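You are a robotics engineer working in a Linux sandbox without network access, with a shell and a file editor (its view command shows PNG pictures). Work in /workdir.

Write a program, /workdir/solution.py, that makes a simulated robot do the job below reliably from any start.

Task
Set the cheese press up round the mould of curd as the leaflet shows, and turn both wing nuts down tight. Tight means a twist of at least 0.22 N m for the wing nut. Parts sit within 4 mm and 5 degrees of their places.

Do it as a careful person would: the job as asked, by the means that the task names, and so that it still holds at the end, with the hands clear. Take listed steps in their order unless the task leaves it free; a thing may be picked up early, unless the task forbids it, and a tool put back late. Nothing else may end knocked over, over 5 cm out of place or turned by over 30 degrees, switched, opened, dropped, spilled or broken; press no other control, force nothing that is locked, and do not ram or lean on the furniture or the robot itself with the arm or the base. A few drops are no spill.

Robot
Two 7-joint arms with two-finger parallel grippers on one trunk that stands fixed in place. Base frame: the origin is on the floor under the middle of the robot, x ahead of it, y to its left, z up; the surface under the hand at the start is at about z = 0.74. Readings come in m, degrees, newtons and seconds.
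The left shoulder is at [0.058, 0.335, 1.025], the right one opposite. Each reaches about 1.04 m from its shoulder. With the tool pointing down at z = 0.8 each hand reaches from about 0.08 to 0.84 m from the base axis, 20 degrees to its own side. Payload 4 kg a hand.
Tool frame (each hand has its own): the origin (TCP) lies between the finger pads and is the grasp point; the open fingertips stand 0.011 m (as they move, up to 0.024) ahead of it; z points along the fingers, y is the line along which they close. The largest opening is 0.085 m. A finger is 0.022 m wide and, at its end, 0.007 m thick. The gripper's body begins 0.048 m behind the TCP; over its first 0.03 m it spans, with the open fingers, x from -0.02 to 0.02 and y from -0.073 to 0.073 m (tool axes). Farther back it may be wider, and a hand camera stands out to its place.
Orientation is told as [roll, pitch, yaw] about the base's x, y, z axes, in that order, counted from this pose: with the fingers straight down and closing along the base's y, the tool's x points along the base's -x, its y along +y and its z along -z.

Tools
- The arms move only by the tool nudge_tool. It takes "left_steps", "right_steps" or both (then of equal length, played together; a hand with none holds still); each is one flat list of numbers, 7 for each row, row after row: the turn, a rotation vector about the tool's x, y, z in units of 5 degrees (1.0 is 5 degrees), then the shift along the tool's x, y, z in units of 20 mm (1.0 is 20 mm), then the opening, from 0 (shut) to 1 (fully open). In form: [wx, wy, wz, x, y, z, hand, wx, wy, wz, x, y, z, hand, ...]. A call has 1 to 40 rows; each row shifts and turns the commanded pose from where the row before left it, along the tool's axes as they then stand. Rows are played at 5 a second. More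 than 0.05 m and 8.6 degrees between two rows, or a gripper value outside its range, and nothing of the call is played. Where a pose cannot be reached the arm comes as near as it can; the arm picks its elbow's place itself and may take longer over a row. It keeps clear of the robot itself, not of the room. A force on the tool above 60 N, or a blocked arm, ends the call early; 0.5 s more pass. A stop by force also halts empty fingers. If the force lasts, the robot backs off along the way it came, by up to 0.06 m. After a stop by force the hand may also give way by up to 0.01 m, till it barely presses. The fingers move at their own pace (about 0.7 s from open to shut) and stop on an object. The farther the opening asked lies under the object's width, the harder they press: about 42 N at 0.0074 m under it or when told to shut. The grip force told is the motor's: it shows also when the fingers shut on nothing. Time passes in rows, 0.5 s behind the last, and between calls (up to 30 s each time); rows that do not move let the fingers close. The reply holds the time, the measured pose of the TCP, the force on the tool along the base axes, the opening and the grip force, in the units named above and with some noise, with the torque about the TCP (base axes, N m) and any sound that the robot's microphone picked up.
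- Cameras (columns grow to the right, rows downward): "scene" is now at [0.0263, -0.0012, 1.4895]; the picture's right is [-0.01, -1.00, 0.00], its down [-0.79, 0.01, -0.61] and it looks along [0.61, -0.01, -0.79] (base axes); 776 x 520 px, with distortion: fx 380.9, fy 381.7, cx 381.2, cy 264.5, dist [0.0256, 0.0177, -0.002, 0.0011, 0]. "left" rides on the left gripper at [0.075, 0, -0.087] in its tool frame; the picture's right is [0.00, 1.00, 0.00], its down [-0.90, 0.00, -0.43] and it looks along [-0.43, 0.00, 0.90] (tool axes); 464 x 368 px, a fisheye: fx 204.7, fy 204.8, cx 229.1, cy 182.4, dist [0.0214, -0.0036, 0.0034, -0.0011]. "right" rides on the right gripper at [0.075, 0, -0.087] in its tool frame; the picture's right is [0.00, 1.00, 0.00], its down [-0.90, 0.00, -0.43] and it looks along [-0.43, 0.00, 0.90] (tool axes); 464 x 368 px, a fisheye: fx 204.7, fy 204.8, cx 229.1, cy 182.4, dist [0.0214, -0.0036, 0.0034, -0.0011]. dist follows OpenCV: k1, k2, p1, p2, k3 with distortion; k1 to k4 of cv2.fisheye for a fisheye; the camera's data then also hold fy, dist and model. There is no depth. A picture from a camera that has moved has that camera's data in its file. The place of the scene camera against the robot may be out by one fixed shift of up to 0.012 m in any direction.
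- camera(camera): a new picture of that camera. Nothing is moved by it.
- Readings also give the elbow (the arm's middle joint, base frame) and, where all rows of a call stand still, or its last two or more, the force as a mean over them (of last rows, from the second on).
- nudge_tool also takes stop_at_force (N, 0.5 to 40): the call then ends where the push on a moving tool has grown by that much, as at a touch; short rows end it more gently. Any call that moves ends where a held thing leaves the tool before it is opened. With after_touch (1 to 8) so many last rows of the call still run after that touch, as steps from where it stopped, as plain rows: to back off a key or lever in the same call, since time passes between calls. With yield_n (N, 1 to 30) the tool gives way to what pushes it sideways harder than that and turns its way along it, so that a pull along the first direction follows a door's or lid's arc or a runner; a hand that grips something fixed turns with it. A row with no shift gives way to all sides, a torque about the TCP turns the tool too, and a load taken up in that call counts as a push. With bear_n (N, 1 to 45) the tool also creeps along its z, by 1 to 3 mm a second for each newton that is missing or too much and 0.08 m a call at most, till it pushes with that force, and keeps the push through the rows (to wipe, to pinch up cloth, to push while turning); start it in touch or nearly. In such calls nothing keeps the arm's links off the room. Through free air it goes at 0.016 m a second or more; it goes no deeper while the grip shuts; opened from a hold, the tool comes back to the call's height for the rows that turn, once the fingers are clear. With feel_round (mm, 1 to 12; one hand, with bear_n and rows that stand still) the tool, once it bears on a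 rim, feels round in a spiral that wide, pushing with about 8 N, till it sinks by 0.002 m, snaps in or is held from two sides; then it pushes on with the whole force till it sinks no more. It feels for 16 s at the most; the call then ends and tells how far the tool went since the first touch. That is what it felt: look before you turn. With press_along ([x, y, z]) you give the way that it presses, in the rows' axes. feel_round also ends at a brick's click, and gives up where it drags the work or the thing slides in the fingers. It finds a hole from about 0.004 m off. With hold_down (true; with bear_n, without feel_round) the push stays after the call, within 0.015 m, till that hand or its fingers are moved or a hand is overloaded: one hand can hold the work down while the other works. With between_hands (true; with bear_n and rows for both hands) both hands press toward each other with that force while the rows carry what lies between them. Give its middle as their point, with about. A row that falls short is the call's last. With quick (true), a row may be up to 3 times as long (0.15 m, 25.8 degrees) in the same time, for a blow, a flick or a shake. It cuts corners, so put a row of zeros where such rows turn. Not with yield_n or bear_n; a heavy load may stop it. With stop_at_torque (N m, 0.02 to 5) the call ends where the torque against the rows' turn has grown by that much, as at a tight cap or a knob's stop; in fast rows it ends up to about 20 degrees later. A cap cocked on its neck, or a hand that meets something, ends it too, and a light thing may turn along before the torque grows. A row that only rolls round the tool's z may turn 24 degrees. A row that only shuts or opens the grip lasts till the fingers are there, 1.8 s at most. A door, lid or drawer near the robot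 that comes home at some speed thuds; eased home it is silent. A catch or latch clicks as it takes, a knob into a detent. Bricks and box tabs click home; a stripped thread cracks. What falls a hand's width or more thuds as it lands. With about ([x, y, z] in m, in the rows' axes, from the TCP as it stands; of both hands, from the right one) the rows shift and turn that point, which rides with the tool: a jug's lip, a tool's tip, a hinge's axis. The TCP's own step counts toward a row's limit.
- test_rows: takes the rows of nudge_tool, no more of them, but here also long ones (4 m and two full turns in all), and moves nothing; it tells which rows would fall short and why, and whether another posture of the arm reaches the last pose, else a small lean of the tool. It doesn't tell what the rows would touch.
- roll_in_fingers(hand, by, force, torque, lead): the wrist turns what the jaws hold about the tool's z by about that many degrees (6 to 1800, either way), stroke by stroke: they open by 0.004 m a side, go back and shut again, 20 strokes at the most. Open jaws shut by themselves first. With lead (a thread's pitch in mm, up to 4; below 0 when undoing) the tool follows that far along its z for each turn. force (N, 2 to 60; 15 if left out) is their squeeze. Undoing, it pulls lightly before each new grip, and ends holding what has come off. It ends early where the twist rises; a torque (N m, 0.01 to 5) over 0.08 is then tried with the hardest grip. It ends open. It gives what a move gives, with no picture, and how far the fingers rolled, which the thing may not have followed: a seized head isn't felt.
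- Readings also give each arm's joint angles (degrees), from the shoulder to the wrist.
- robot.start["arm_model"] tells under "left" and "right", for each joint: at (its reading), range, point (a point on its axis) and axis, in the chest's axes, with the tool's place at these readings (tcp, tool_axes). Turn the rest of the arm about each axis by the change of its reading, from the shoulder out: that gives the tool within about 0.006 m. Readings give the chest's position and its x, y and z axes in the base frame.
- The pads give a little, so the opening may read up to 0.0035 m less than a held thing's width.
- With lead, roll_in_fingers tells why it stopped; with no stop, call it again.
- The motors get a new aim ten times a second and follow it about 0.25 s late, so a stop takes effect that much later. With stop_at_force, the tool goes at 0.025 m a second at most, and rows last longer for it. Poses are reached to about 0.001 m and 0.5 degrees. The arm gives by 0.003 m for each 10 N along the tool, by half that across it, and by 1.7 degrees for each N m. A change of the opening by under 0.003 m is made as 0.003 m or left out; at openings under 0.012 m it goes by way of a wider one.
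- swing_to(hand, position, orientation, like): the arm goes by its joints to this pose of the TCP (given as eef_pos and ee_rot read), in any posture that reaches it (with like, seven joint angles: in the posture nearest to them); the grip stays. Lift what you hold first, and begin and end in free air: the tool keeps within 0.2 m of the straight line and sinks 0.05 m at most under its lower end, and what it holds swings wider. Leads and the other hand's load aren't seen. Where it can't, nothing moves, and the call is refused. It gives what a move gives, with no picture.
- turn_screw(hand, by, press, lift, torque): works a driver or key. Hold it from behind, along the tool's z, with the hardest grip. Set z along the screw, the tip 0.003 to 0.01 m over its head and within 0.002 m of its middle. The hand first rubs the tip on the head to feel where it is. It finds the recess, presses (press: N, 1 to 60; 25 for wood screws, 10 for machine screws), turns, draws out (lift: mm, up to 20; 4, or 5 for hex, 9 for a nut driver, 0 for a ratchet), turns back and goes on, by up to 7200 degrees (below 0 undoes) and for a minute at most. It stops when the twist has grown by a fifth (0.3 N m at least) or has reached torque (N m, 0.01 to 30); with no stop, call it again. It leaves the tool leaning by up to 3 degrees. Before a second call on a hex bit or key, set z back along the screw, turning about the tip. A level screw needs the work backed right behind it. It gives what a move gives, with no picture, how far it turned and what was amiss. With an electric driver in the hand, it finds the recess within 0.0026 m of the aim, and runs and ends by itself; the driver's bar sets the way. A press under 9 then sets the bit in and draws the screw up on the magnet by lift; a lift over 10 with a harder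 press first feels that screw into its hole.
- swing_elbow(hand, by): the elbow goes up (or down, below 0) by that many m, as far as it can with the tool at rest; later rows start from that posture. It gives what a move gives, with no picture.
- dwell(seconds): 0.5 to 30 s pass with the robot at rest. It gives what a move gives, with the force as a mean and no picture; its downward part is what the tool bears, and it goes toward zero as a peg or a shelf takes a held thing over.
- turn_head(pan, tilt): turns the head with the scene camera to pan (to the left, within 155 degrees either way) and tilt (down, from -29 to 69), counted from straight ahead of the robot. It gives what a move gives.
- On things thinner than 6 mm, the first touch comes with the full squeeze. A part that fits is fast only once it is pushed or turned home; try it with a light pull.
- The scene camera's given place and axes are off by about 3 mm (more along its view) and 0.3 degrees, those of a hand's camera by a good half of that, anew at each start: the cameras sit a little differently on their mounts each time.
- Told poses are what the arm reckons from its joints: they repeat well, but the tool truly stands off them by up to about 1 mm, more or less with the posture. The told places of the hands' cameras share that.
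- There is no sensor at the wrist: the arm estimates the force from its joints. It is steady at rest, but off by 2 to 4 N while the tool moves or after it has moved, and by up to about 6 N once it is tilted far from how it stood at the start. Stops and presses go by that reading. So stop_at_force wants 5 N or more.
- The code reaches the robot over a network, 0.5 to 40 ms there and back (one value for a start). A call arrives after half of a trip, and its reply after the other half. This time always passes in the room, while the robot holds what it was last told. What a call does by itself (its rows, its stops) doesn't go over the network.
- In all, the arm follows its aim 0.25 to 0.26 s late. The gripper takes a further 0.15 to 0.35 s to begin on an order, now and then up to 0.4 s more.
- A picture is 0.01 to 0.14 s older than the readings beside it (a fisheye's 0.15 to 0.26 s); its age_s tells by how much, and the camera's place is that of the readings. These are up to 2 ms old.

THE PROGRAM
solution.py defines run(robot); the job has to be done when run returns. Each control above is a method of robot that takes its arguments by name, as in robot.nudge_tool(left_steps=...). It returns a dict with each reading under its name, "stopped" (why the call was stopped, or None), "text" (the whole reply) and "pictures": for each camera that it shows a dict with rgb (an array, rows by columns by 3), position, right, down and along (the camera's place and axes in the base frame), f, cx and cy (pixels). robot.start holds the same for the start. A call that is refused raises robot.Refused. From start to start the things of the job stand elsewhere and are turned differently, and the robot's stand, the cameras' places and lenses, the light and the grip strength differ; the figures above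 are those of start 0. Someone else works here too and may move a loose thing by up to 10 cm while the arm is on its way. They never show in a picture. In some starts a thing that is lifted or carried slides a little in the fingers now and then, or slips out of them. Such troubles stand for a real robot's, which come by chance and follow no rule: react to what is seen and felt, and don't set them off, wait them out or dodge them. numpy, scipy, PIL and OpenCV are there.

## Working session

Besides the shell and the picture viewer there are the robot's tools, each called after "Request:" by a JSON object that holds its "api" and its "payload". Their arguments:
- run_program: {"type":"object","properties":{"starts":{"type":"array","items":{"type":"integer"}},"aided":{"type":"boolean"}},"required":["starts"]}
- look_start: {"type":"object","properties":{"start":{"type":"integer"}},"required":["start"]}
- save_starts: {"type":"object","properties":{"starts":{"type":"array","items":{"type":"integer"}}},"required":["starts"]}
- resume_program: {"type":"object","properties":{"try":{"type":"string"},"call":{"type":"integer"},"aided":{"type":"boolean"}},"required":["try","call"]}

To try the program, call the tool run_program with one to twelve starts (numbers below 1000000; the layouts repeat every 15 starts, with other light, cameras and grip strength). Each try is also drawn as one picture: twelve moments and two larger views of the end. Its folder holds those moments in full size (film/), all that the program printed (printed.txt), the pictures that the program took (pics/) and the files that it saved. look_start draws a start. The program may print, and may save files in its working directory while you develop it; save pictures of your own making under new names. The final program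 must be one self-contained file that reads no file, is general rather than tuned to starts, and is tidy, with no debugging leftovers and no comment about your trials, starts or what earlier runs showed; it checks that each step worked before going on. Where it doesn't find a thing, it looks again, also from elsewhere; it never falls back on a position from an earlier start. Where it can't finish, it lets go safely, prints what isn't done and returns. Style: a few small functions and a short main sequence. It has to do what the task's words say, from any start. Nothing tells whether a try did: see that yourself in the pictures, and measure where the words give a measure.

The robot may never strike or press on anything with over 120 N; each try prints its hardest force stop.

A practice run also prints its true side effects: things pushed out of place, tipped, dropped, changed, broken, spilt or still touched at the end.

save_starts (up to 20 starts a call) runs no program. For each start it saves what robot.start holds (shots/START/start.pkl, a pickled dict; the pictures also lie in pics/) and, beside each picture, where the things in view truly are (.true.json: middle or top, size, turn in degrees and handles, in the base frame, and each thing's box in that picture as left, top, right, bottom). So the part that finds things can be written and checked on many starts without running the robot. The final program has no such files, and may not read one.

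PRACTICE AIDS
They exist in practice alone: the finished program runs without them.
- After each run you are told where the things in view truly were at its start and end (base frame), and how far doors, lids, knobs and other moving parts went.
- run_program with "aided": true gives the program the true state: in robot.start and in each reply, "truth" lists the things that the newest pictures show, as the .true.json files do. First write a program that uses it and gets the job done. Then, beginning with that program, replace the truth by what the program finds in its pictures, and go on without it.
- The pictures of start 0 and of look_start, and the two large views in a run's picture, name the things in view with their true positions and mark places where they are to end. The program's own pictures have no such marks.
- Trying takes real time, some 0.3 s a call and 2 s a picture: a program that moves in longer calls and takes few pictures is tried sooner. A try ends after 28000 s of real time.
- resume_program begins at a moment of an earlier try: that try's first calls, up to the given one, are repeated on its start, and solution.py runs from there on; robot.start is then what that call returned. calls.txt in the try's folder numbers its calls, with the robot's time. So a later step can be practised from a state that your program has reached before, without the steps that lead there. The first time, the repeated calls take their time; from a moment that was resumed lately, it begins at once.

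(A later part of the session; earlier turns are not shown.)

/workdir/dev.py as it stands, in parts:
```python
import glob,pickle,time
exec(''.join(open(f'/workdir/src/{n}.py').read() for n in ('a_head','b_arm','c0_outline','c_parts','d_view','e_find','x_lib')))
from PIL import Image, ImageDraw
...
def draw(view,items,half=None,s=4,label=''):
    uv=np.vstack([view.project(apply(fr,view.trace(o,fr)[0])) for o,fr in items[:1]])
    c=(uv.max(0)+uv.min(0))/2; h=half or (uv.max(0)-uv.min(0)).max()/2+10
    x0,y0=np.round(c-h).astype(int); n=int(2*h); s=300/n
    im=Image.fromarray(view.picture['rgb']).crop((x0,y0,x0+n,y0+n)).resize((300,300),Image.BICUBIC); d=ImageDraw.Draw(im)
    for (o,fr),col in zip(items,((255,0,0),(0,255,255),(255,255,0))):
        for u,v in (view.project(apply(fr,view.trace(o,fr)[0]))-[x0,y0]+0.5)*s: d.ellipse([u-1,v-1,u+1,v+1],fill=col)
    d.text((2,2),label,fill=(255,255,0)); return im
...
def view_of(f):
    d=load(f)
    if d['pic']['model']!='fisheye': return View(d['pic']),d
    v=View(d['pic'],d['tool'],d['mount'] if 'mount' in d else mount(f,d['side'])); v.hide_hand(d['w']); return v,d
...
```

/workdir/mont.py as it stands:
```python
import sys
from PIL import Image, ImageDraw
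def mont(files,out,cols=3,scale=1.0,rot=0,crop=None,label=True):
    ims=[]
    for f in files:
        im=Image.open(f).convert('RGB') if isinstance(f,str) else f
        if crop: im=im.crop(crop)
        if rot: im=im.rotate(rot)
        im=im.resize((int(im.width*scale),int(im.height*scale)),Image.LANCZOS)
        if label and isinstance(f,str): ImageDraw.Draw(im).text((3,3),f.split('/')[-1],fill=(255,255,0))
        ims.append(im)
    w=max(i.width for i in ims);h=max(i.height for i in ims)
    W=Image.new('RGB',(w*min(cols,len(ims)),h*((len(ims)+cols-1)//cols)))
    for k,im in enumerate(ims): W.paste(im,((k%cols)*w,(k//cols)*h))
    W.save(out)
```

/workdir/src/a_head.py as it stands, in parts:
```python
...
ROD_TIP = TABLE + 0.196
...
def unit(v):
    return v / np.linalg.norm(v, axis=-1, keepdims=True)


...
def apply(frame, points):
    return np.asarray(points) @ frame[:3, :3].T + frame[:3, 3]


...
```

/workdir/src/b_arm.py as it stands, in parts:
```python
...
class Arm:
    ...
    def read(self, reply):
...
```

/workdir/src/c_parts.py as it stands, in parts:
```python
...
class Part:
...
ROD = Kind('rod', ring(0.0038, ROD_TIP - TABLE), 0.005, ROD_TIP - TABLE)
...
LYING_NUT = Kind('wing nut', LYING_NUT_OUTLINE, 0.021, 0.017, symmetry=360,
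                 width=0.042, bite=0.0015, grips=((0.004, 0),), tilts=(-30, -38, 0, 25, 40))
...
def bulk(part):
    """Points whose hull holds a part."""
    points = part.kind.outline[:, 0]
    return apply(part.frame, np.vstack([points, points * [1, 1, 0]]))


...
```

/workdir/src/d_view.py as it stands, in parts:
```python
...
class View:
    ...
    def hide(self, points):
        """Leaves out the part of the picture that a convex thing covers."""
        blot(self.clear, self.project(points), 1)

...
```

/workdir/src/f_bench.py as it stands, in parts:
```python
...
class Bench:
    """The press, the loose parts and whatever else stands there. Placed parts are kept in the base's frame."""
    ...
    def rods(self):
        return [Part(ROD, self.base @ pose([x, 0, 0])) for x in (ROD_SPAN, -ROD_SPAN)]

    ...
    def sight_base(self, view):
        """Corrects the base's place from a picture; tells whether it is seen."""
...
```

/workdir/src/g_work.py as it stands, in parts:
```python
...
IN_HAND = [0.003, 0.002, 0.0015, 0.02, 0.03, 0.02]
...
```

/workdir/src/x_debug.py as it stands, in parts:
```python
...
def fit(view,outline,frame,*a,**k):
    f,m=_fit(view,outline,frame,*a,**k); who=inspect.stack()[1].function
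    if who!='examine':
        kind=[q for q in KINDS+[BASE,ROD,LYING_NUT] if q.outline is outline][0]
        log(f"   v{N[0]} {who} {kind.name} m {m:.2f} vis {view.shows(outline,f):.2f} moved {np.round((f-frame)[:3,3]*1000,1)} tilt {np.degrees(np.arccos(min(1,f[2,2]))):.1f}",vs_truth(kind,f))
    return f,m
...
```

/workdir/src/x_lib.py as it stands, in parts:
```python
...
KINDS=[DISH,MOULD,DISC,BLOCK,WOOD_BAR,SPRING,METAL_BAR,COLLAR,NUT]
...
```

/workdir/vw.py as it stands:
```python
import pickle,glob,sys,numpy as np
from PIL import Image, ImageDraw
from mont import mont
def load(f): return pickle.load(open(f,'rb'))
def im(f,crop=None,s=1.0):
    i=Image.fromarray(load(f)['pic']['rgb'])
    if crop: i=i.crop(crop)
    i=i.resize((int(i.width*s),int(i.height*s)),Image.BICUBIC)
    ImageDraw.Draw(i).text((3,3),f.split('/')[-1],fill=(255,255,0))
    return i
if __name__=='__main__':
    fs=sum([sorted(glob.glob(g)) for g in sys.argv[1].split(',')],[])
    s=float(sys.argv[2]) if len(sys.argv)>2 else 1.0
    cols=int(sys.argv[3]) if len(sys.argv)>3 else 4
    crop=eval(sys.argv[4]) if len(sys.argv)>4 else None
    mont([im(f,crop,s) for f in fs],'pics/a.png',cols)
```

```bash
cd /workdir; cut -c1-150 runs/016_start0/log.txt | head -150
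```

```text
22    v0 find press base  0.67 [0.613 0.003] 
38    v2 find press base  0.75 [0.611 0.   ] 
38    v2 find whey dish  0.52 [0.64  0.205] 
38    v2 find cheese mould  0.64 [ 0.751 -0.223] 
38    v2 find pressing disc  0.56 [0.462 0.349] 
38    v2 find pusher block  0.60 [ 0.78  -0.087] 
38    v2 find wooden bar  0.60 [0.432 0.17 ] 
38    v2 find spring  0.31 [0.75  0.241] 
38    v2 find spring  0.29 [ 0.765 -0.432] 
38    v2 find metal bar  0.61 [ 0.477 -0.108] 
38    v2 find brass collar  0.72 [ 0.543 -0.19 ] 
38    v2 find brass collar  0.55 [0.638 0.325] 
38    v2 find wing nut lying 0.68 [ 0.584 -0.415] 
38    v2 find wing nut lying 0.64 [0.736 0.324] 
38 plan whey dish left cost 2 from [0.7  0.21] h -90 tilt 28 to [ 0.67 -0.01] h -105 tilt 28
60    v3 find whey dish  0.45 [0.641 0.204] err [ 1.1 -0.9  0. ] truetilt 0
65    lower pick_up short 0.2 F [-1.5 -0.5 -0.1] w 0.0165
74    v4 sight_load whey dish m 0.71 vis 0.67 moved [-2.7 -1.3  1.2] tilt 1.0 err [ 0.2 -1.   0.3] truetilt 1
74    v4 sight_base press base m 0.69 vis 0.37 moved [-0.1 -0.   0. ] tilt 0.0 err [1.1 0.2 0. ] truetilt 0 yaw -0.3
79    v5 sight_load whey dish m 0.72 vis 0.67 moved [0.3 0.1 0.7] tilt 0.6 err [ 0.7 -1.1  0.6] truetilt 1
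79    v5 sight_base press base m 0.76 vis 0.51 moved [-0.8  0.   0. ] tilt 0.0 err [0.3 0.2 0. ] truetilt 0 yaw -0.0
85    lower insert short 0.8 F [-2.4  0.1  1.3] w 0.004
92    v6 confirm whey dish m 0.73 vis 1.00 moved [-1.2  1.5  0. ] tilt 0.0 err [-0.9  0.8  0. ] truetilt 0
92    v6 sight_base press base m 0.77 vis 1.00 moved [0.1 0.1 0. ] tilt 0.0 err [0.4 0.3 0. ] truetilt 0 yaw -0.1
92 PLACED whey dish [ 1.5  1.3 30. ]
92 plan cheese mould right cost 0 from [ 0.75 -0.18] h -0 tilt 15 to [ 0.56 -0.  ] h 90 tilt 15
108    v7 find cheese mould  0.50 [ 0.748 -0.223] err [-0.9 -1.7  0. ] truetilt 0
114    lower pick_up short 1.2 F [ 0.2 -2.1 -0.6] w 0.0191
124    v8 sight_load cheese mould m 0.59 vis 0.68 moved [-0.9  0.1  0.1] tilt 0.5 err [-1.  -1.4  1.5] truetilt 0
124    v8 sight_base press base m 0.76 vis 0.47 moved [-1.9 -1.4  0. ] tilt 0.0 err [-1.5 -1.2  0. ] truetilt 0 yaw -0.1
128    v9 sight_load cheese mould m 0.65 vis 0.66 moved [ 1.1  0.  -0.5] tilt 0.8 err [ 0.  -1.3  0.6] truetilt 1
128    v9 sight_base press base m 0.74 vis 0.49 moved [1.2 0.1 0. ] tilt 0.0 err [-0.3 -1.1  0. ] truetilt 0 yaw 0.2
133    lower insert short 1.0 F [-0.6 -0.1 -2.8] w 0.0048
139    v10 confirm cheese mould m 0.71 vis 1.00 moved [-1.3 -1.2  0. ] tilt 0.0 err [-1.  -2.9  0. ] truetilt 0
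139    v10 sight_base press base m 0.74 vis 1.00 moved [-1.  -0.5  0. ] tilt 0.0 err [-1.3 -1.6  0. ] truetilt 0 yaw 0.2
139 PLACED cheese mould [ 0.7  1.7 34. ]
139 plan pressing disc left cost 0 from [0.46 0.34] h 90 tilt 25 to [ 0.6 -0. ] h 0 tilt 25
157    v11 find pressing disc  0.58 [0.462 0.347] err [1.4 0.7 0.5] truetilt 0
162    lower pick_up short -0.5 F [-0.8  0.1  0.3] w 0.04
173    v12 sight_load pressing disc m 0.48 vis 0.69 moved [-0.7 -0.   0.1] tilt 0.7 err [ 0.9 -0.3  1.2] truetilt 0
173    v12 sight_base press base m 0.77 vis 0.63 moved [2.5 1.4 0. ] tilt 0.0 err [ 1.2 -0.2  0. ] truetilt 0 yaw 0.1
177    v13 sight_load pressing disc m 0.57 vis 0.70 moved [-0.2 -0.  -0.3] tilt 1.9 err [ 1.4 -0.   0.7] truetilt 1
177    v13 sight_base press base m 0.77 vis 0.69 moved [-0.4 -0.5  0. ] tilt 0.0 err [ 0.8 -0.7  0. ] truetilt 0 yaw 0.2
177    v13 line_up cheese mould m 0.73 vis 0.54 moved [ 1.6 -1.2  0. ] tilt 0.0 err [ 2.7 -3.2  0. ] truetilt 0
185    lower insert short 1.3 F [-1.7 -1.1  3.7] w 0.0216
192    v14 confirm pressing disc m 0.58 vis 1.00 moved [ 2.5 -1.2  0. ] tilt 0.0 err [ 1.6 -0.1  0.5] truetilt 0
192    v14 sight_base press base m 0.76 vis 1.00 moved [0.2 0.5 0. ] tilt 0.0 err [ 1.  -0.2  0. ] truetilt 0 yaw -0.2
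192 PLACED pressing disc [-0.9 -0.6 68. ]
192 plan pusher block right cost 0 from [ 0.78 -0.09] h -0 tilt 25 to [ 0.61 -0.  ] h -0 tilt 25
208    v15 find pusher block  0.60 [ 0.782 -0.087] err [-1.2 -1.5  0. ] truetilt 0
213    lower pick_up short 1.4 F [-0.9 -1.7 -1.1] w 0.0607
222    v16 sight_load pusher block m 0.68 vis 0.85 moved [ 0.7 -1.4 -1.4] tilt 0.3 err [-0.7 -2.2 -0.5] truetilt 0
222    v16 sight_base press base m 0.74 vis 0.66 moved [-2.4 -0.9  0. ] tilt 0.0 err [-1.4 -1.   0. ] truetilt 0 yaw 0.2
226    v17 sight_load pusher block m 0.62 vis 0.85 moved [-0.  -0.3  0.1] tilt 0.4 err [-1.  -1.5 -0.7] truetilt 0
226    v17 sight_base press base m 0.75 vis 0.69 moved [ 0.4 -0.5  0. ] tilt 0.0 err [-1.1 -1.5  0. ] truetilt 0 yaw 0.2
226    v17 line_up pressing disc m 0.59 vis 0.80 moved [-0.3 -0.2  0. ] tilt 0.0 err [-0.8 -1.6  0.5] truetilt 0
234    lower insert short 0.6 F [ 0.7 -2.1 -3.7] w 0.0405
240    v18 confirm pusher block m 0.50 vis 1.00 moved [0. 1. 0.] tilt 0.0 err [-1.4 -1.4  0. ] truetilt 0
240    v18 sight_base press base m 0.75 vis 1.00 moved [-0.6  0.2  0. ] tilt 0.0 err [-1.6 -1.3  0. ] truetilt 0 yaw 0.2
240 PLACED pusher block [-0.2 -1.2 78. ]
240 plan wooden bar right cost 0 from [0.43 0.17] h 91 tilt 20 to [ 0.61 -0.  ] h 90 tilt 20
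249    v19 find wooden bar  0.39 [0.431 0.168] err [-0.9 -0.8  0. ] truetilt 0 yaw 0.7
255    lower pick_up short 0.0 F [-0.7 -0.1  1.4] w 0.0543
263    v20 sight_load wooden bar m 0.59 vis 0.62 moved [ 0.2  0.2 -1.5] tilt 0.6 err [ 0.4 -2.  -1.2] truetilt 0 yaw 0.2
263    v20 sight_base press base m 0.46 vis 0.25 moved [0.5 0.7 0. ] tilt 0.0 err [-1.1 -0.6  0. ] truetilt 0 yaw -0.3
266    v21 sight_load wooden bar m 0.63 vis 0.63 moved [ 0.2  0.2 -0.4] tilt 0.3 err [ 0.5 -1.5 -2.1] truetilt 1 yaw -0.3
266    v21 sight_base press base m 0.75 vis 0.45 moved [ 0.8 -0.3  0. ] tilt 0.0 err [-0.3 -1.   0. ] truetilt 0 yaw 0.2
266    v21 line_up rod m 0.42 vis 1.00 moved [-2.1 -1.9  0. ] tilt 0.0 err [-2.8 -2.9]
284    lower insert short 2.7 F [ 3.5 -0.6 -0.2] w 0.0341
290    v22 confirm wooden bar m 0.52 vis 1.00 moved [ 0.5 -1.5  0. ] tilt 0.0 err [ 0.2 -1.5  0. ] truetilt 0 yaw 0.3
290    v22 sight_base press base m 0.76 vis 0.86 moved [-1.  -0.5  0. ] tilt 0.0 err [-1.4 -1.5  0. ] truetilt 0 yaw 0.2
290 PLACED wooden bar [ -1.   -1.5 114. ]
290 plan spring left cost 0 from [0.75 0.24] h 30 tilt 25 to [0.61 0.09] h -105 tilt 25
307    v23 find spring  0.37 [0.748 0.241] err [0.9 0.7 0. ] truetilt 0
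312    lower pick_up short -0.5 F [-0.3 -0.8  1.3] w 0.0387
328    v24 sight_load spring m 0.48 vis 0.91 moved [-0.1 -0.1 -1. ] tilt 0.8 err [ 0.5 -1.2 -1.2] truetilt 1
328    v24 sight_base press base m 0.77 vis 0.86 moved [1.4 1.8 0. ] tilt 0.0 err [-0.   0.3  0. ] truetilt 0 yaw -0.1
330    v25 sight_load spring m 0.49 vis 0.91 moved [ 0.1  0.1 -0.2] tilt 0.4 err [-0.2 -1.3 -0.8] truetilt 1
330    v25 sight_base press base m 0.79 vis 0.82 moved [0.  0.1 0. ] tilt 0.0 err [0.  0.4 0. ] truetilt 0 yaw -0.1
330    v25 line_up rod m 0.81 vis 1.00 moved [ 0.6 -0.3  0. ] tilt 0.0 err [0.7 0.1]
340    lower insert short 38.9 F [-2.3  0.3  1.3] w 0.0187
344    v26 sight_load spring m 0.47 vis 0.91 moved [-0.1 -0.1 -0.2] tilt 0.1 err [-0.  -0.8 -1.6] truetilt 2
344    v26 sight_base press base m 0.79 vis 0.82 moved [0.  0.1 0. ] tilt 0.0 err [0.1 0.5 0. ] truetilt 0 yaw -0.1
344    v26 line_up rod m 0.71 vis 1.00 moved [ 0.9 -0.9  0. ] tilt 0.0 err [ 1.1 -0.4]
353    lower insert short 1.6 F [-2.2  0.5 -0.4] w 0.0187
360    v27 confirm spring m 0.64 vis 1.00 moved [0.9 1.3 0. ] tilt 0.0 err [0.1 0.8 1. ] truetilt 0
360    v27 sight_base press base m 0.78 vis 0.87 moved [ 0.1 -0.2  0. ] tilt 0.0 err [0.2 0.3 0. ] truetilt 0 yaw -0.1
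360 PLACED spring [ 89.5  -0.8 132. ]
360 plan spring right cost 0 from [ 0.76 -0.43] h -75 tilt 25 to [ 0.61 -0.09] h 90 tilt 25
378    v28 find spring  0.38 [ 0.766 -0.433] err [-1.7 -0.2  0. ] truetilt 0
384    lower pick_up short 1.2 F [ 0.1 -0.1 -1.3] w 0.0392
400    v29 sight_load spring m 0.50 vis 0.89 moved [ 0.6 -0.2 -1.2] tilt 0.5 err [ 0.5 -1.2 -1.1] truetilt 0
400    v29 sight_base press base m 0.74 vis 0.80 moved [-1.6 -1.2  0. ] tilt 0.0 err [-1.4 -0.9  0. ] truetilt 0 yaw 0.1
403    v30 sight_load spring m 0.52 vis 0.89 moved [ 0.2  0.2 -0.7] tilt 0.3 err [-0.1 -0.8 -1.8] truetilt 1
403    v30 sight_base press base m 0.78 vis 0.85 moved [0.2 0.  0. ] tilt 0.0 err [-1.2 -0.9  0. ] truetilt 0 yaw 0.1
403    v30 line_up rod m 0.78 vis 1.00 moved [ 0.8 -0.5  0. ] tilt 0.0 err [-0.3 -1.4]
414    lower insert short -0.4 F [-2.  -1.5  0.5] w 0.0185
420    v31 confirm spring m 0.57 vis 1.00 moved [-1.5 -0.8  0. ] tilt 0.0 err [-1.6 -1.6  0. ] truetilt 0
420    v31 sight_base press base m 0.74 vis 0.87 moved [-0.9 -0.4  0. ] tilt 0.0 err [-2.1 -1.3  0. ] truetilt 0 yaw 0.0
420 PLACED spring [-88.4   0.5 132. ]
420 plan metal bar right cost 5 from [ 0.48 -0.11] h 88 tilt 20 to [ 0.61 -0.  ] h 90 tilt 20
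425    v32 find metal bar  0.66 [ 0.477 -0.109] err [-0.6 -3.   0. ] truetilt 0 yaw 0.2
432    lower pick_up short 0.4 F [-1.8 -0.4  1. ] w 0.048
440    v33 sight_load metal bar m 0.76 vis 0.65 moved [ 0.   3.4 -2.4] tilt 0.6 err [-0.4 -0.9 -1.8] truetilt 0 yaw 0.3
440    v33 sight_base press base m 0.72 vis 0.39 moved [ 1.2 -0.5  0. ] tilt 0.0 err [-0.9 -1.8  0. ] truetilt 0 yaw 0.2
442    v34 sight_load metal bar m 0.76 vis 0.66 moved [ 0.5  0.2 -0.5] tilt 0.1 err [ 0.3 -0.5 -2.4] truetilt 1 yaw 0.3
442    v34 sight_base press base m 0.73 vis 0.38 moved [0.4 1.  0. ] tilt 0.0 err [-0.5 -0.8  0. ] truetilt 0 yaw 0.3
442    v34 line_up rod m 0.55 vis 1.00 moved [ 0.1 -1.   0. ] tilt 0.0 err [-0.9 -1.8]
451    lower insert short -0.8 F [-1.8  0.5 -1.5] w 0.0279
457    v35 confirm metal bar m 0.64 vis 1.00 moved [-0.1 -2.1  0. ] tilt 0.0 err [-0.6 -1.9  0. ] truetilt 0 yaw 0.3
457    v35 sight_base press base m 0.74 vis 0.86 moved [-0.7 -0.5  0. ] tilt 0.0 err [-1.2 -1.4  0. ] truetilt 0 yaw 0.1
457 PLACED metal bar [ -1.6  -0.6 164. ]
457 plan brass collar right cost 10 from [ 0.54 -0.18] h -60 tilt 37 to [0.6  0.09] h 0 tilt 37
473    v36 find brass collar None
473 plan brass collar left cost 9 from [0.64 0.32] h 75 tilt 37 to [0.6  0.08] h 15 tilt 37
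497    v37 find brass collar  0.68 [0.637 0.324] err [ 0.8 -0.3  0.5] truetilt 0
502    lower pick_up short -0.0 F [-0.4 -0.1  0.1] w 0.0411
511    v38 sight_load brass collar m 0.59 vis 0.95 moved [ 1.5  0.7 -1.2] tilt 0.1 err [ 1.9  0.  -1. ] truetilt 0
511    v38 sight_base press base m 0.74 vis 0.49 moved [1.7 1.  0. ] tilt 0.0 err [ 0.5 -0.3  0. ] truetilt 0 yaw 0.1
513    v39 sight_load brass collar m 0.58 vis 0.93 moved [-0.6 -1.3 -0.2] tilt 0.1 err [ 0.5 -1.4 -0.6] truetilt 0
513    v39 sight_base press base m 0.74 vis 0.48 moved [ 0.4 -0.5  0. ] tilt 0.0 err [ 1.  -0.9  0. ] truetilt 0 yaw 0.0
513    v39 line_up rod m 0.36 vis 1.00 moved [-2.6 -0.8  0. ] tilt 0.0 err [-1.7 -1.7]
518    lower insert short 20.8 F [-0.7  0.5  2. ] w 0.0216
522    v40 sight_load brass collar m 0.62 vis 0.95 moved [ 0.7  1.3 -0.5] tilt 0.1 err [ 1.7 -0.5 -1.6] truetilt 0
522    v40 sight_base press base m 0.74 vis 0.48 moved [-0.3  0.2  0. ] tilt 0.0 err [ 0.6 -0.6  0. ] truetilt 0 yaw 0.0
522    v40 line_up rod m 0.37 vis 1.00 moved [-3.3 -0.3  0. ] tilt 0.0 err [-2.7 -1. ]
529    lower insert short 20.1 F [-1.8  0.5  1.1] w 0.0216
532    v41 sight_load brass collar m 0.59 vis 0.94 moved [-1.  -1.1 -0.1] tilt 0.6 err [ 0.7 -1.3 -1.9] truetilt 0
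532    v41 sight_base press base m 0.75 vis 0.48 moved [0.1 0.2 0. ] tilt 0.0 err [ 0.7 -0.5  0. ] truetilt 0 yaw -0.0
532    v41 line_up rod m 0.33 vis 1.00 moved [-2.6 -0.8  0. ] tilt 0.0 err [-1.8 -1.3]
539    lower insert short 20.1 F [ 0.  -1.3  0.5] w 0.0216
542    v42 sight_load brass collar m 0.62 vis 0.98 moved [ 1.   0.8 -0.2] tilt 0.6 err [ 1.7 -0.2 -2. ] truetilt 0
542    v42 sight_base press base m 0.74 vis 0.49 moved [-0.1 -0.1  0. ] tilt 0.0 err [ 0.6 -0.6  0. ] truetilt 0 yaw -0.0
542    v42 line_up rod m 0.47 vis 1.00 moved [-0.9  0.7  0. ] tilt 0.0 err [-0.3  0.1]
550    lower insert short 0.6 F [-0.4 -1.4 -0.3] w 0.0216
556    v43 confirm brass collar m 0.64 vis 1.00 moved [-1.1  0.8  0. ] tilt 0.0 err [0.6 0.2 0.5] truetilt 0
556    v43 sight_base press base m 0.75 vis 0.75 moved [0.1 0.5 0. ] tilt 0.0 err [ 0.7 -0.1  0. ] truetilt 0 yaw -0.1
556 PLACED brass collar [ 88.3   1.3 174. ]
562    v43 find press base None
577    v45 find press base  0.47 [0.611 0.   ] 
577    v45 find brass collar  0.71 [ 0.543 -0.189] 
577    v45 find wing nut lying 0.64 [ 0.584 -0.414] 
577    v45 find wing nut lying 0.61 [0.736 0.324] 
577 plan brass collar right cost 11 from [ 0.54 -0.18] h -60 tilt 37 to [ 0.61 -0.08] h -75 tilt 37
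593    v46 find brass collar None
604    v46 find press base None
618    v48 find press base  0.45 [0.61 0.  ] 
618    v48 find brass collar  0.69 [ 0.543 -0.19 ] 
618    v48 find wing nut lying 0.68 [ 0.584 -0.414] 
618    v48 find wing nut lying 0.62 [0.735 0.324] 
```

```bash
cd /workdir && sed -i "s/'e_find','x_lib'/'e_find','f_bench','g_work','h_nuts','x_lib'/" dev.py && cat >> dev.py <<'EOF'
KN={k.name:k for k in KINDS}
def bench_of(d):
    b=Bench.__new__(Bench); b.base=d['base']; b.placed=[Part(KN[n],f) for n,f in d['placed']]; b.loose=[Part(LYING_NUT if l else KN[n],f) for n,l,f in d['loose']]; b.clutter=np.zeros((0,4)); return b
def tag(f): return f.split('/')[1].replace('start','s')+' '+f.split('/')[2][:12]
EOF
cat > u1.py <<'EOF'
exec(open('dev.py').read())
import sys
ims=[]
for f in sorted(glob.glob(sys.argv[1])):
    v,d=view_of(f); kind=KN[d['kind']]
    if kind.entry<ROD_TIP or (d['tool']@np.linalg.inv(d['hold']))[2,3]>0.956: continue
    b=bench_of(d); held,m=fit(v,kind.outline,d['tool']@np.linalg.inv(d['hold']),0.005,np.multiply(IN_HAND,[1,1,1,1,1,kind.length>0]))
    v.hide(bulk(Part(kind,held))); c=v.clear.copy(); b.sight_base(v); v.clear=c
    rod=min(b.rods(),key=lambda p:np.linalg.norm(p.place-v.centre)); fr,m=fit(v,ROD.outline,rod.frame,0.003,[.002,.002,0,0,0,0])
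    ang=np.degrees(np.arccos(unit(v.centre-apply(rod.frame,[0,0,.196]))[2]))
    ims.append(draw(v,[(ROD.outline,rod.frame),(ROD.outline,fr)],half=18,label=f'{tag(f)} {ang:.0f}deg m{m:.2f}').resize((200,200)))
mont(ims[:48],'pics/a.png',8)
EOF
python3 u1.py 'runs/016_start*/v*sight_load.pkl'
```

```text
(no output)
```

View /workdir/pics/a.png

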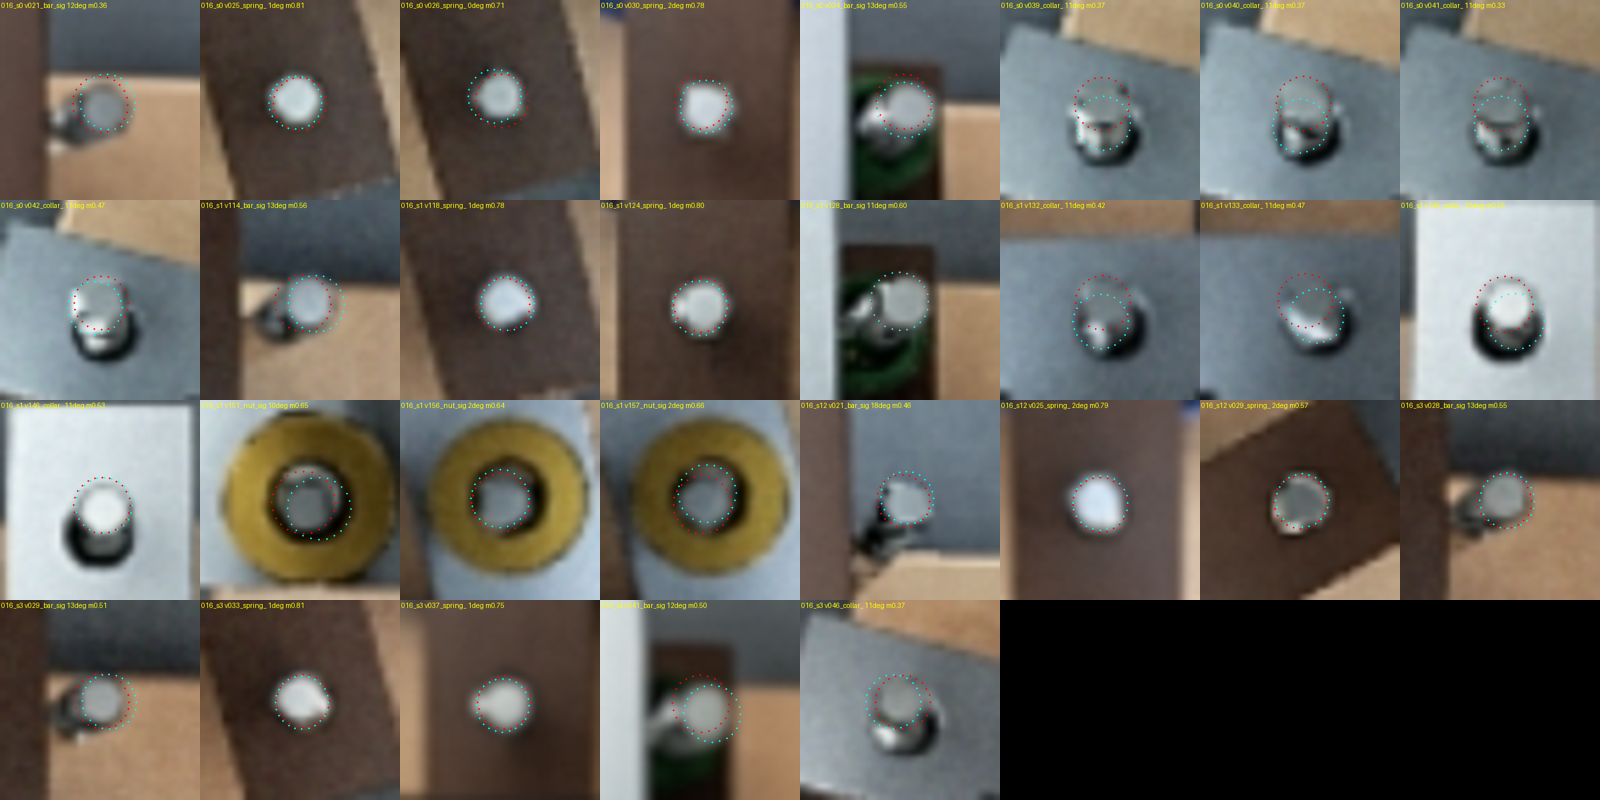

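```bash
cd /workdir && cat > u2.py <<'EOF'
exec(open('dev.py').read())
import sys
ims=[]
for f in sorted(glob.glob(sys.argv[1])):
    v,d=view_of(f); kind=KN[d['kind']]
    if kind.name.split()[-1] not in sys.argv[2].split(',') or (d['tool']@np.linalg.inv(d['hold']))[2,3]>0.956: continue
    prior=d['tool']@np.linalg.inv(d['hold'])
    held,m=fit(v,kind.outline,prior,0.005,np.multiply(IN_HAND,[1,1,1,1,1,kind.length>0]))
    ims.append(draw(v,[(kind.outline,held)],label=f'{tag(f)} m{m:.2f}').resize((260,260)))
mont(ims[:24],'pics/a.png',6)
EOF
python3 u2.py 'runs/016_start*/v*sight_load.pkl' spring,collar,nut
```

```text
(no output)
```

View /workdir/pics/a.png

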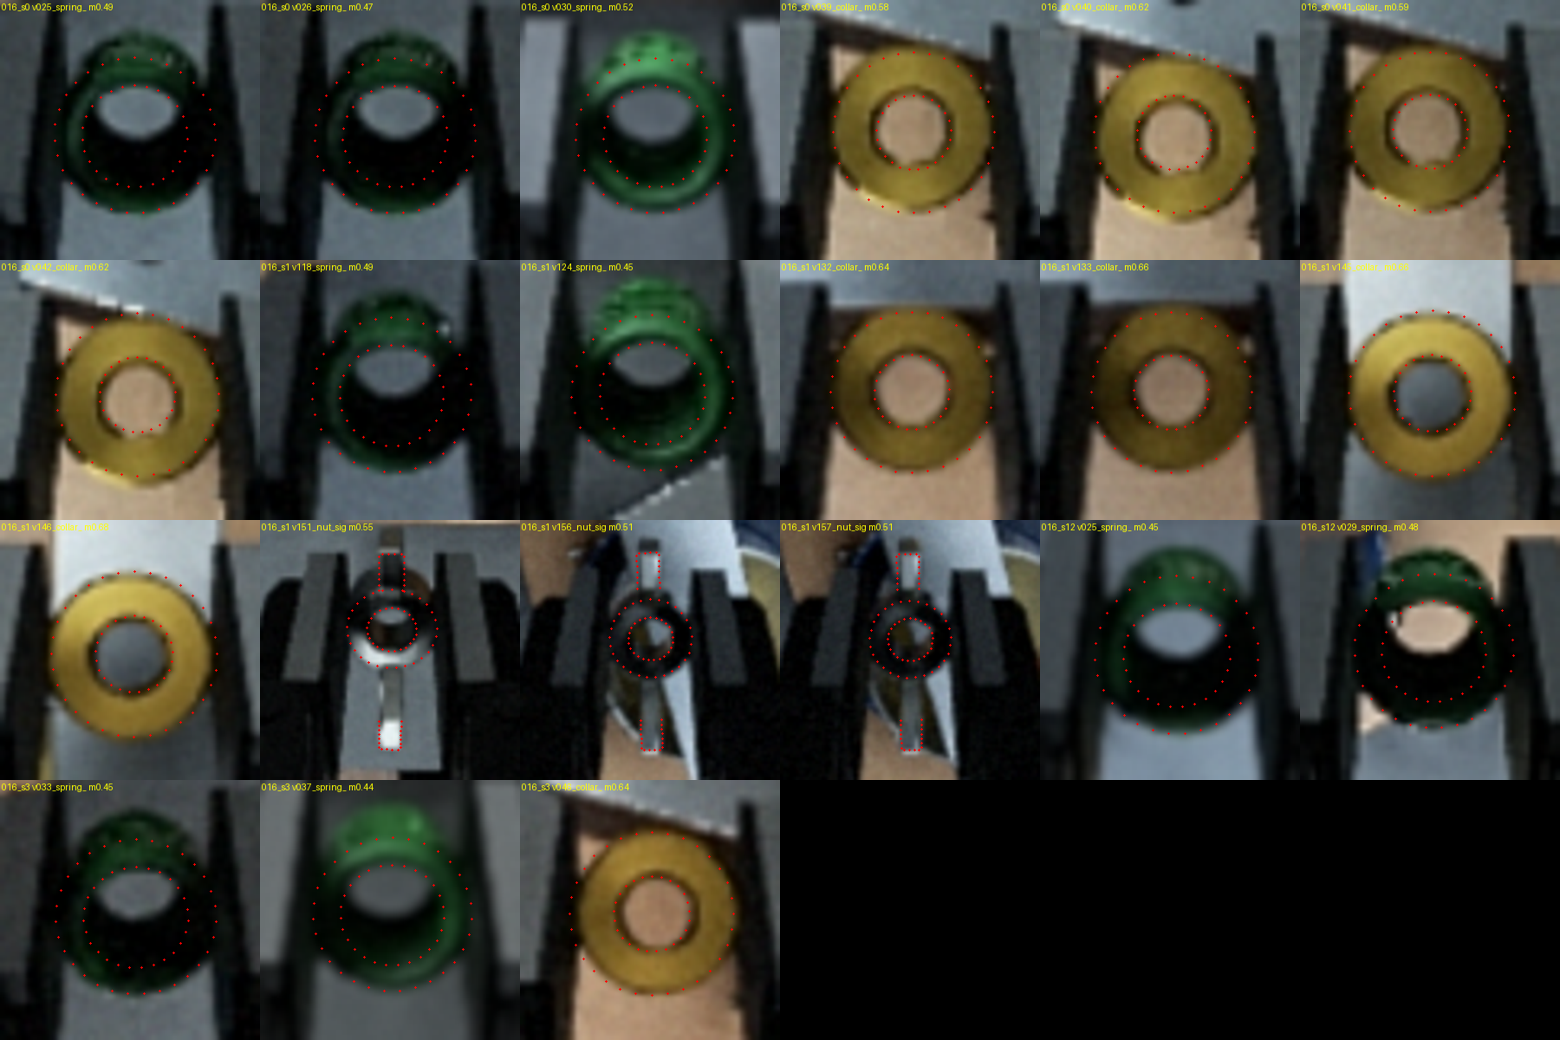

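```bash
cd /workdir && grep -vE "sight_|confirm" runs/016_start1/log.txt | cut -c1-130 | awk '/PLACED pusher/{f=1} f' | awk '!(/find/ && $0!~/wooden|spring|None/)' | awk 'NR<14 || /spring|PLACED|lower|twist|turned|STOP|SOUND|not where|missed/' | grep -v "find spring  0.[23].*\] $" | head -90
```

```text
234 PLACED pusher block [ 0.6  2.2 78. ]
234 plan wooden bar left cost 1 from [0.42 0.27] h 101 tilt 20 to [0.61 0.  ] h -90 tilt 20
252    v19 find wooden bar None
292    v21 find wooden bar  0.65 [0.415 0.271] 
292    v21 find spring  0.50 [0.584 0.343] 
292 plan wooden bar left cost 1 from [0.42 0.27] h 101 tilt 20 to [0.61 0.01] h -90 tilt 20
312    v22 find wooden bar None
340    v24 find wooden bar  0.65 [0.415 0.271] 
340    v24 find spring  0.47 [0.585 0.343] 
340 plan wooden bar left cost 1 from [0.42 0.27] h 101 tilt 20 to [0.61 0.01] h -90 tilt 20
360    v25 find wooden bar None
388    v27 find spring  0.50 [0.584 0.343] 
436    v30 find spring  0.45 [0.584 0.344] 
457 the wooden bar is not where it was seen; trying again
484    v33 find spring  0.40 [0.584 0.343] 
533    v36 find spring  0.45 [0.583 0.344] 
533    v36 find spring  0.42 [ 0.85  -0.245] 
581    v39 find spring  0.49 [0.584 0.343] 
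581    v39 find spring  0.40 [ 0.852 -0.248] 
628    v42 find spring  0.47 [0.583 0.343] 
678    v45 find spring  0.45 [0.583 0.343] 
699 the wooden bar is not where it was seen; trying again
726    v48 find spring  0.47 [0.584 0.344] 
775    v51 find spring  0.45 [0.583 0.343] 
823    v54 find spring  0.43 [0.583 0.343] 
931    v60 find spring  0.44 [0.584 0.341] 
951 the wooden bar is not where it was seen; trying again
979    v63 find spring  0.42 [0.583 0.343] 
1027    v66 find spring  0.46 [0.582 0.343] 
1075    v69 find spring  0.44 [0.584 0.341] 
1123    v72 find spring  0.47 [0.584 0.343] 
1170    v75 find spring  0.47 [0.584 0.343] 
1190 the wooden bar is not where it was seen; trying again
1218    v78 find spring  0.47 [0.583 0.343] 
1314    v84 find spring  0.49 [0.583 0.343] 
1361    v87 find spring  0.44 [0.583 0.343] 
1410    v90 find spring  0.48 [0.583 0.343] 
1429 the wooden bar is not where it was seen; trying again
1457    v93 find spring  0.50 [0.583 0.343] 
1505    v96 find spring  0.47 [0.584 0.344] 
1553    v99 find spring  0.45 [0.584 0.341] 
1601    v102 find spring  0.47 [0.585 0.344] 
1648    v105 find spring  0.50 [0.584 0.343] 
1667 the wooden bar is not where it was seen; trying again
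1694    v108 find spring  0.44 [0.584 0.344] 
1742    v111 find spring  0.48 [0.584 0.344] 
1768    lower pick_up short 0.1 F [0.2 0.2 1.3] w 0.054
1800    lower insert short -1.2 F [ 0.2 -1.   2.8] w 0.034
1806 PLACED wooden bar [ -1.   1. 114.]
1806 plan spring left cost 0 from [0.58 0.34] h 60 tilt 25 to [0.61 0.09] h -105 tilt 25
1819    v116 find spring  0.41 [0.583 0.343] err [-0.3  1.2  0. ] truetilt 0
1825    lower pick_up short -0.3 F [0.9 0.2 0.5] w 0.0392
1856    lower insert short -0.3 F [-0.3 -0.6  2.5] w 0.0184
1861 PLACED spring [ 89.5   0.8 132. ]
1861 plan spring right cost 0 from [ 0.85 -0.25] h -0 tilt 25 to [ 0.61 -0.09] h 90 tilt 25
1878    v120 find spring  0.47 [ 0.852 -0.248] err [0.1 0.4 0. ] truetilt 0
1883    lower pick_up short 0.4 F [ 1.  -1.   1.2] w 0.0392
1885 the fingers missed the spring; trying again
1889 plan spring right cost 0 from [ 0.85 -0.25] h -0 tilt 25 to [ 0.61 -0.09] h 90 tilt 25
1893    v121 find spring  0.38 [ 0.787 -0.257] err [0.6 0.7 0. ] truetilt 0
1893 plan spring right cost 0 from [ 0.78 -0.26] h 45 tilt 25 to [ 0.61 -0.09] h 90 tilt 25
1903    v122 find spring  0.42 [ 0.787 -0.257] err [0.6 1.4 0. ] truetilt 0
1909    lower pick_up short 0.1 F [ 0.5 -1.5  1.2] w 0.0389
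1932    lower insert short 0.9 F [0.3 1.5 0.6] w 0.0193
1937 PLACED spring [-87.8   1.6 132. ]
1950    lower pick_up short 0.3 F [0.2 1.2 0.8] w 0.0484
1969    lower insert short 5.3 F [0.  3.4 5.9] w 0.0281
1976 PLACED metal bar [  2.    0.4 164. ]
1998    lower pick_up short -0.1 F [1.3 0.1 0.6] w 0.0412
2017    lower insert short 19.4 F [ 1.2 -1.   0.4] w 0.022
2029    lower insert short 4.7 F [5.  0.1 6.3] w 0.022
2035 PLACED brass collar [-89.    2.1 174. ]
2057    lower pick_up short -0.0 F [ 0.   1.8 -0.5] w 0.0412
2066 the base is not where it was; trying again
2074    lower set_down short -0.3 F [ 1.  -0.6  0.6] w 0.022
2119    lower pick_up short 1.2 F [1.4 1.4 0.3] w 0.0412
2126 the base is not where it was; trying again
2135    lower set_down short 2.1 F [-0.6 -1.   3.9] w 0.022
2180    lower pick_up short 0.9 F [ 0.5 -0.2  0.2] w 0.0409
2197    lower insert short 22.8 F [ 0.6 -0.5  1.9] w 0.022
2208    lower insert short 8.8 F [-1.9  2.3  2.5] w 0.022
2214 PLACED brass collar [ 88.    1.1 174. ]
2236    lower pick_up short 0.7 F [ 1.6 -1.3  0. ] w 0.0625
2255    lower set_down short 3.1 F [-1.3  0.4  5. ] w 0.0419
2276    lower pick_up short 0.1 F [ 0.1 -1.6  1.3] w 0.0364
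2293    lower insert short 0.7 F [1.2 0.6 3.4] w 0.0167
2299 PLACED wing nut [ 86.9   0.3 190. ]
2321    lower pick_up short 0.3 F [ 1.9 -1.4  2.6] w 0.0625
2339    lower set_down short 1.9 F [2.2 0.7 2.6] w 0.0419
2365    lower pick_up short -0.5 F [ 0.4 -1.   2.4] w 0.0364
```

```bash
cd /workdir && grep -E "STOP|SOUND|plan|PLACED|lower|None" runs/016_start3/log.txt | cut -c1-130 | head -62; echo; grep -E -B3 "not where" runs/016_start12/log.txt | cut -c1-140 | head -12; grep -B3 "not where it was;" runs/016_start1/log.txt | cut -c1-140 | head
```

```text
52 plan whey dish left cost 2 from [0.64 0.24] h 45 tilt 28 to [ 0.67 -0.01] h -105 tilt 28
78    lower pick_up short 0.3 F [ 0.  -0.7 -0.7] w 0.0164
82 STOP stopped in row 4 (left hand): the held thing left the tool; the commanded pose is now the measured one
85 plan whey dish left cost 2 from [0.64 0.24] h 45 tilt 28 to [ 0.67 -0.01] h -105 tilt 28
90 plan whey dish left cost 2 from [0.73 0.22] h -90 tilt 28 to [ 0.67 -0.01] h -105 tilt 28
113    lower pick_up short 0.9 F [-1.   1.3 -1.2] w 0.0159
129    lower insert short 1.5 F [-1.9 -1.2  2.6] w 0.0036
135 PLACED whey dish [-0.   1.8 30. ]
135 plan cheese mould right cost 0 from [ 0.69 -0.23] h -0 tilt 15 to [ 0.56 -0.  ] h 90 tilt 15
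159    lower pick_up short -0.6 F [ 0.2 -0.4  0.9] w 0.0188
162 STOP stopped in row 5 (right hand): the held thing left the tool; the commanded pose is now the measured one
164 plan cheese mould right cost 0 from [ 0.69 -0.23] h -0 tilt 15 to [ 0.56 -0.  ] h 90 tilt 15
173    lower pick_up short -0.2 F [-0.5  0.3  0.8] w 0.0188
194    lower insert short 0.4 F [ 0.7 -0.9 -2. ] w 0.0048
200 PLACED cheese mould [-2.6 -1.  34. ]
200 plan pressing disc left cost 0 from [0.52 0.34] h 75 tilt 25 to [ 0.61 -0.  ] h -0 tilt 25
217 plan pressing disc left cost 0 from [0.52 0.32] h 75 tilt 25 to [ 0.61 -0.  ] h -0 tilt 25
230    lower pick_up short -0.8 F [ 0.7  0.4 -0.9] w 0.04
250    lower insert short 1.8 F [ 1.7 -1.7  2.8] w 0.022
256 PLACED pressing disc [-1.4  1.  68. ]
256 plan pusher block right cost 0 from [ 0.81 -0.3 ] h 30 tilt 25 to [ 0.61 -0.  ] h 0 tilt 25
278    lower pick_up short -0.0 F [-0.1 -0.4  1.1] w 0.0612
300    lower insert short 0.2 F [0.8 1.2 1.9] w 0.0413
306 PLACED pusher block [-1.1  0.2 78. ]
306 plan wooden bar left cost 1 from [0.42 0.24] h 77 tilt 20 to [0.61 0.01] h -90 tilt 20
323    v23 find wooden bar None
352 plan wooden bar left cost 1 from [0.42 0.24] h 77 tilt 20 to [0.61 0.  ] h -90 tilt 20
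378    lower pick_up short -0.7 F [-0.2 -0.4  0.5] w 0.054
407    lower insert short 57.7 F [-1.1 -2.8  1.4] w 0.034
424    lower insert short 0.3 F [-1.7 -2.1  0.4] w 0.034
432 PLACED wooden bar [  0.5   0.2 114. ]
432 plan spring left cost 0 from [0.54 0.24] h 60 tilt 25 to [0.61 0.09] h -105 tilt 25
452    lower pick_up short 0.2 F [ 1.4 -0.6 -0.9] w 0.0392
486    lower insert short -0.2 F [-1.2 -0.4 -0.3] w 0.0188
491 PLACED spring [ 89.2   0.8 132. ]
491 plan spring right cost 0 from [0.41 0.01] h -30 tilt 25 to [ 0.61 -0.09] h 90 tilt 25
518    lower pick_up short -0.4 F [0.1 0.3 2.5] w 0.0392
549    lower insert short 0.2 F [ 0.3  0.8 -0.3] w 0.0184
555 PLACED spring [-88.   -1.8 132. ]
555 plan metal bar right cost 1 from [ 0.44 -0.27] h -102 tilt 20 to [ 0.61 -0.  ] h 90 tilt 20
577    lower pick_up short 0.5 F [ 0.  -1.1  1.4] w 0.0484
607    lower insert short 1.3 F [-1.4  0.5 -0.7] w 0.0281
612 PLACED metal bar [ -0.8  -1.5 164. ]
612 plan brass collar left cost 10 from [ 0.54 -0.17] h -0 tilt 37 to [0.6  0.09] h 15 tilt 37
635    lower pick_up short 0.3 F [ 1.6 -1.2 -1.3] w 0.0413
639 STOP stopped in row 6 (left hand): the held thing left the tool; the commanded pose is now the measured one
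641 plan brass collar left cost 9 from [0.71 0.35] h 60 tilt 37 to [0.6  0.09] h 15 tilt 37
653    lower pick_up short 0.2 F [-1.  -0.5  1.3] w 0.0408
671    lower insert short 0.9 F [0.2 0.2 2.4] w 0.0216
677 PLACED brass collar [ 86.1   0.7 174. ]
677 plan brass collar left cost 12 from [ 0.54 -0.18] h -0 tilt 37 to [ 0.61 -0.08] h -90 tilt 37
684    v48 find brass collar None
708 plan brass collar right cost 12 from [ 0.59 -0.23] h -60 tilt 37 to [ 0.61 -0.1 ] h 90 tilt 37
723    v51 find brass collar None
748 plan brass collar right cost 12 from [ 0.59 -0.23] h -60 tilt 37 to [ 0.61 -0.1 ] h 90 tilt 37
763    v54 find brass collar None
788 plan brass collar right cost 12 from [ 0.59 -0.23] h -60 tilt 37 to [ 0.61 -0.1 ] h 90 tilt 37
803    v57 find brass collar None
828 plan brass collar right cost 12 from [ 0.59 -0.23] h -60 tilt 37 to [ 0.61 -0.09] h 90 tilt 37
843    v60 find brass collar None
868 plan brass collar right cost 12 from [ 0.59 -0.23] h -60 tilt 37 to [ 0.61 -0.1 ] h 90 tilt 37
883    v63 find brass collar None

426    lower pick_up short 0.3 F [-0.5  0.9 -0.6] w 0.048
436    v32 sight_load metal bar m 0.81 vis 0.63 moved [-0.9  2.7 -3.6] tilt 0.4 err [-1.1  1.  -2. ] truetilt 0 yaw 0.2
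436    v32 sight_base press base m 0.24 vis 0.13 moved [-0.1 -2.1  0. ] tilt 0.0 err [-1.2 -0.8  0. ] truetilt 0 yaw 0.6
436 the base is not where it was; trying again
--
514    lower pick_up short 0.6 F [-0.3 -0.6 -1.9] w 0.048
523    v36 sight_load metal bar m 0.82 vis 0.62 moved [-0.9  3.4 -3.9] tilt 0.0 err [-1.2  1.1 -2.8] truetilt 0 yaw 0.2
523    v36 sight_base press base m 0.24 vis 0.13 moved [ 1.6 -0.6  0. ] tilt 0.0 err [-0.1  0.1  0. ] truetilt 0 yaw 0.8
523 the base is not where it was; trying again
--
602    lower pick_up short 1.0 F [ 0.8 -0.7 -0.2] w 0.0484
611    v40 sight_load metal bar m 0.82 vis 0.63 moved [-0.9  2.3 -3.9] tilt 0.2 err [-0.5  1.1 -2.3] truetilt 0 yaw 0.5
2057    lower pick_up short -0.0 F [ 0.   1.8 -0.5] w 0.0412
2066    v136 sight_load brass collar m 0.71 vis 0.93 moved [ 0.8 -0.3 -1.2] tilt 0.5 err [ 0.5 -0.7 -1. ] truetilt 0
2066    v136 sight_base press base m 0.38 vis 0.20 moved [-0.5 -0.9  0. ] tilt 0.0 err [0.7 0.2 0. ] truetilt 0 yaw 0.5
2066 the base is not where it was; trying again
--
2119    lower pick_up short 1.2 F [1.4 1.4 0.3] w 0.0412
2126    v140 sight_load brass collar m 0.66 vis 0.96 moved [-0.  -0.2 -0.1] tilt 0.3 err [-0.2  1.   0.2] truetilt 1
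2126    v140 sight_base press base m 0.40 vis 0.21 moved [ 1.2 -1.   0. ] tilt 0.0 err [0.7 0.4 0. ] truetilt 0 yaw 0.3
2126 the base is not where it was; trying again
```

```bash
cd /workdir && tail -25 runs/016_start1/log.txt | cut -c1-140 | grep -v sight_ ; python3 vw.py 'runs/016_start0/v036*,runs/016_start1/v019*,runs/016_start3/v023*,runs/016_start3/v048*,runs/016_start3/v051*,runs/016_start12/v032*' 1.0 3
```

```text
2383    v157 line_up rod m 0.66 vis 1.00 moved [-1.  -1.2  0. ] tilt 0.0 err [-0.3 -1.1]
2387    lower insert short 0.1 F [ 1.4 -0.6  2.2] w 0.0167
2393    v158 confirm wing nut m 0.60 vis 1.00 moved [-0.7 -0.2  0. ] tilt 0.0 err [-0.  -0.1 -1. ] truetilt 0 yaw 2.1
2393 PLACED wing nut [-87.9   0.8 190. ]
2404    lower turn_nut short 0.1 F [-0.3 -1.   2.6] w 0.0553
2523 turned 10 1715
2546    lower turn_nut short -0.2 F [ 1.  -0.6  1.2] w 0.0547
2662 turned 10 1742
2675    lower turn_nut short 0.2 F [1.3 0.7 0.2] w 0.0556
2726    twist -0.02 w 0.0223
2790    twist 0.00 w 0.022
2795    twist -0.01 w 0.022
2831    twist 0.00 w 0.0301
2837    twist -0.01 w 0.0209
2842    twist 0.04 w 0.0229
2847    twist 0.01 w 0.0229
2853    twist 0.07 w 0.0229
2858    twist -0.02 w 0.0229
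2864    twist 0.00 w 0.0232
2869    twist -0.03 w 0.0236
2871 STOP stopped in row 1 (right hand): the held thing left the tool; the commanded pose is now the measured one
2871 Not finished: the right arm was stopped: stopped in row 1 (right hand): the held thing left the tool; the commanded pose is now the mea
2882 cpu 385
```

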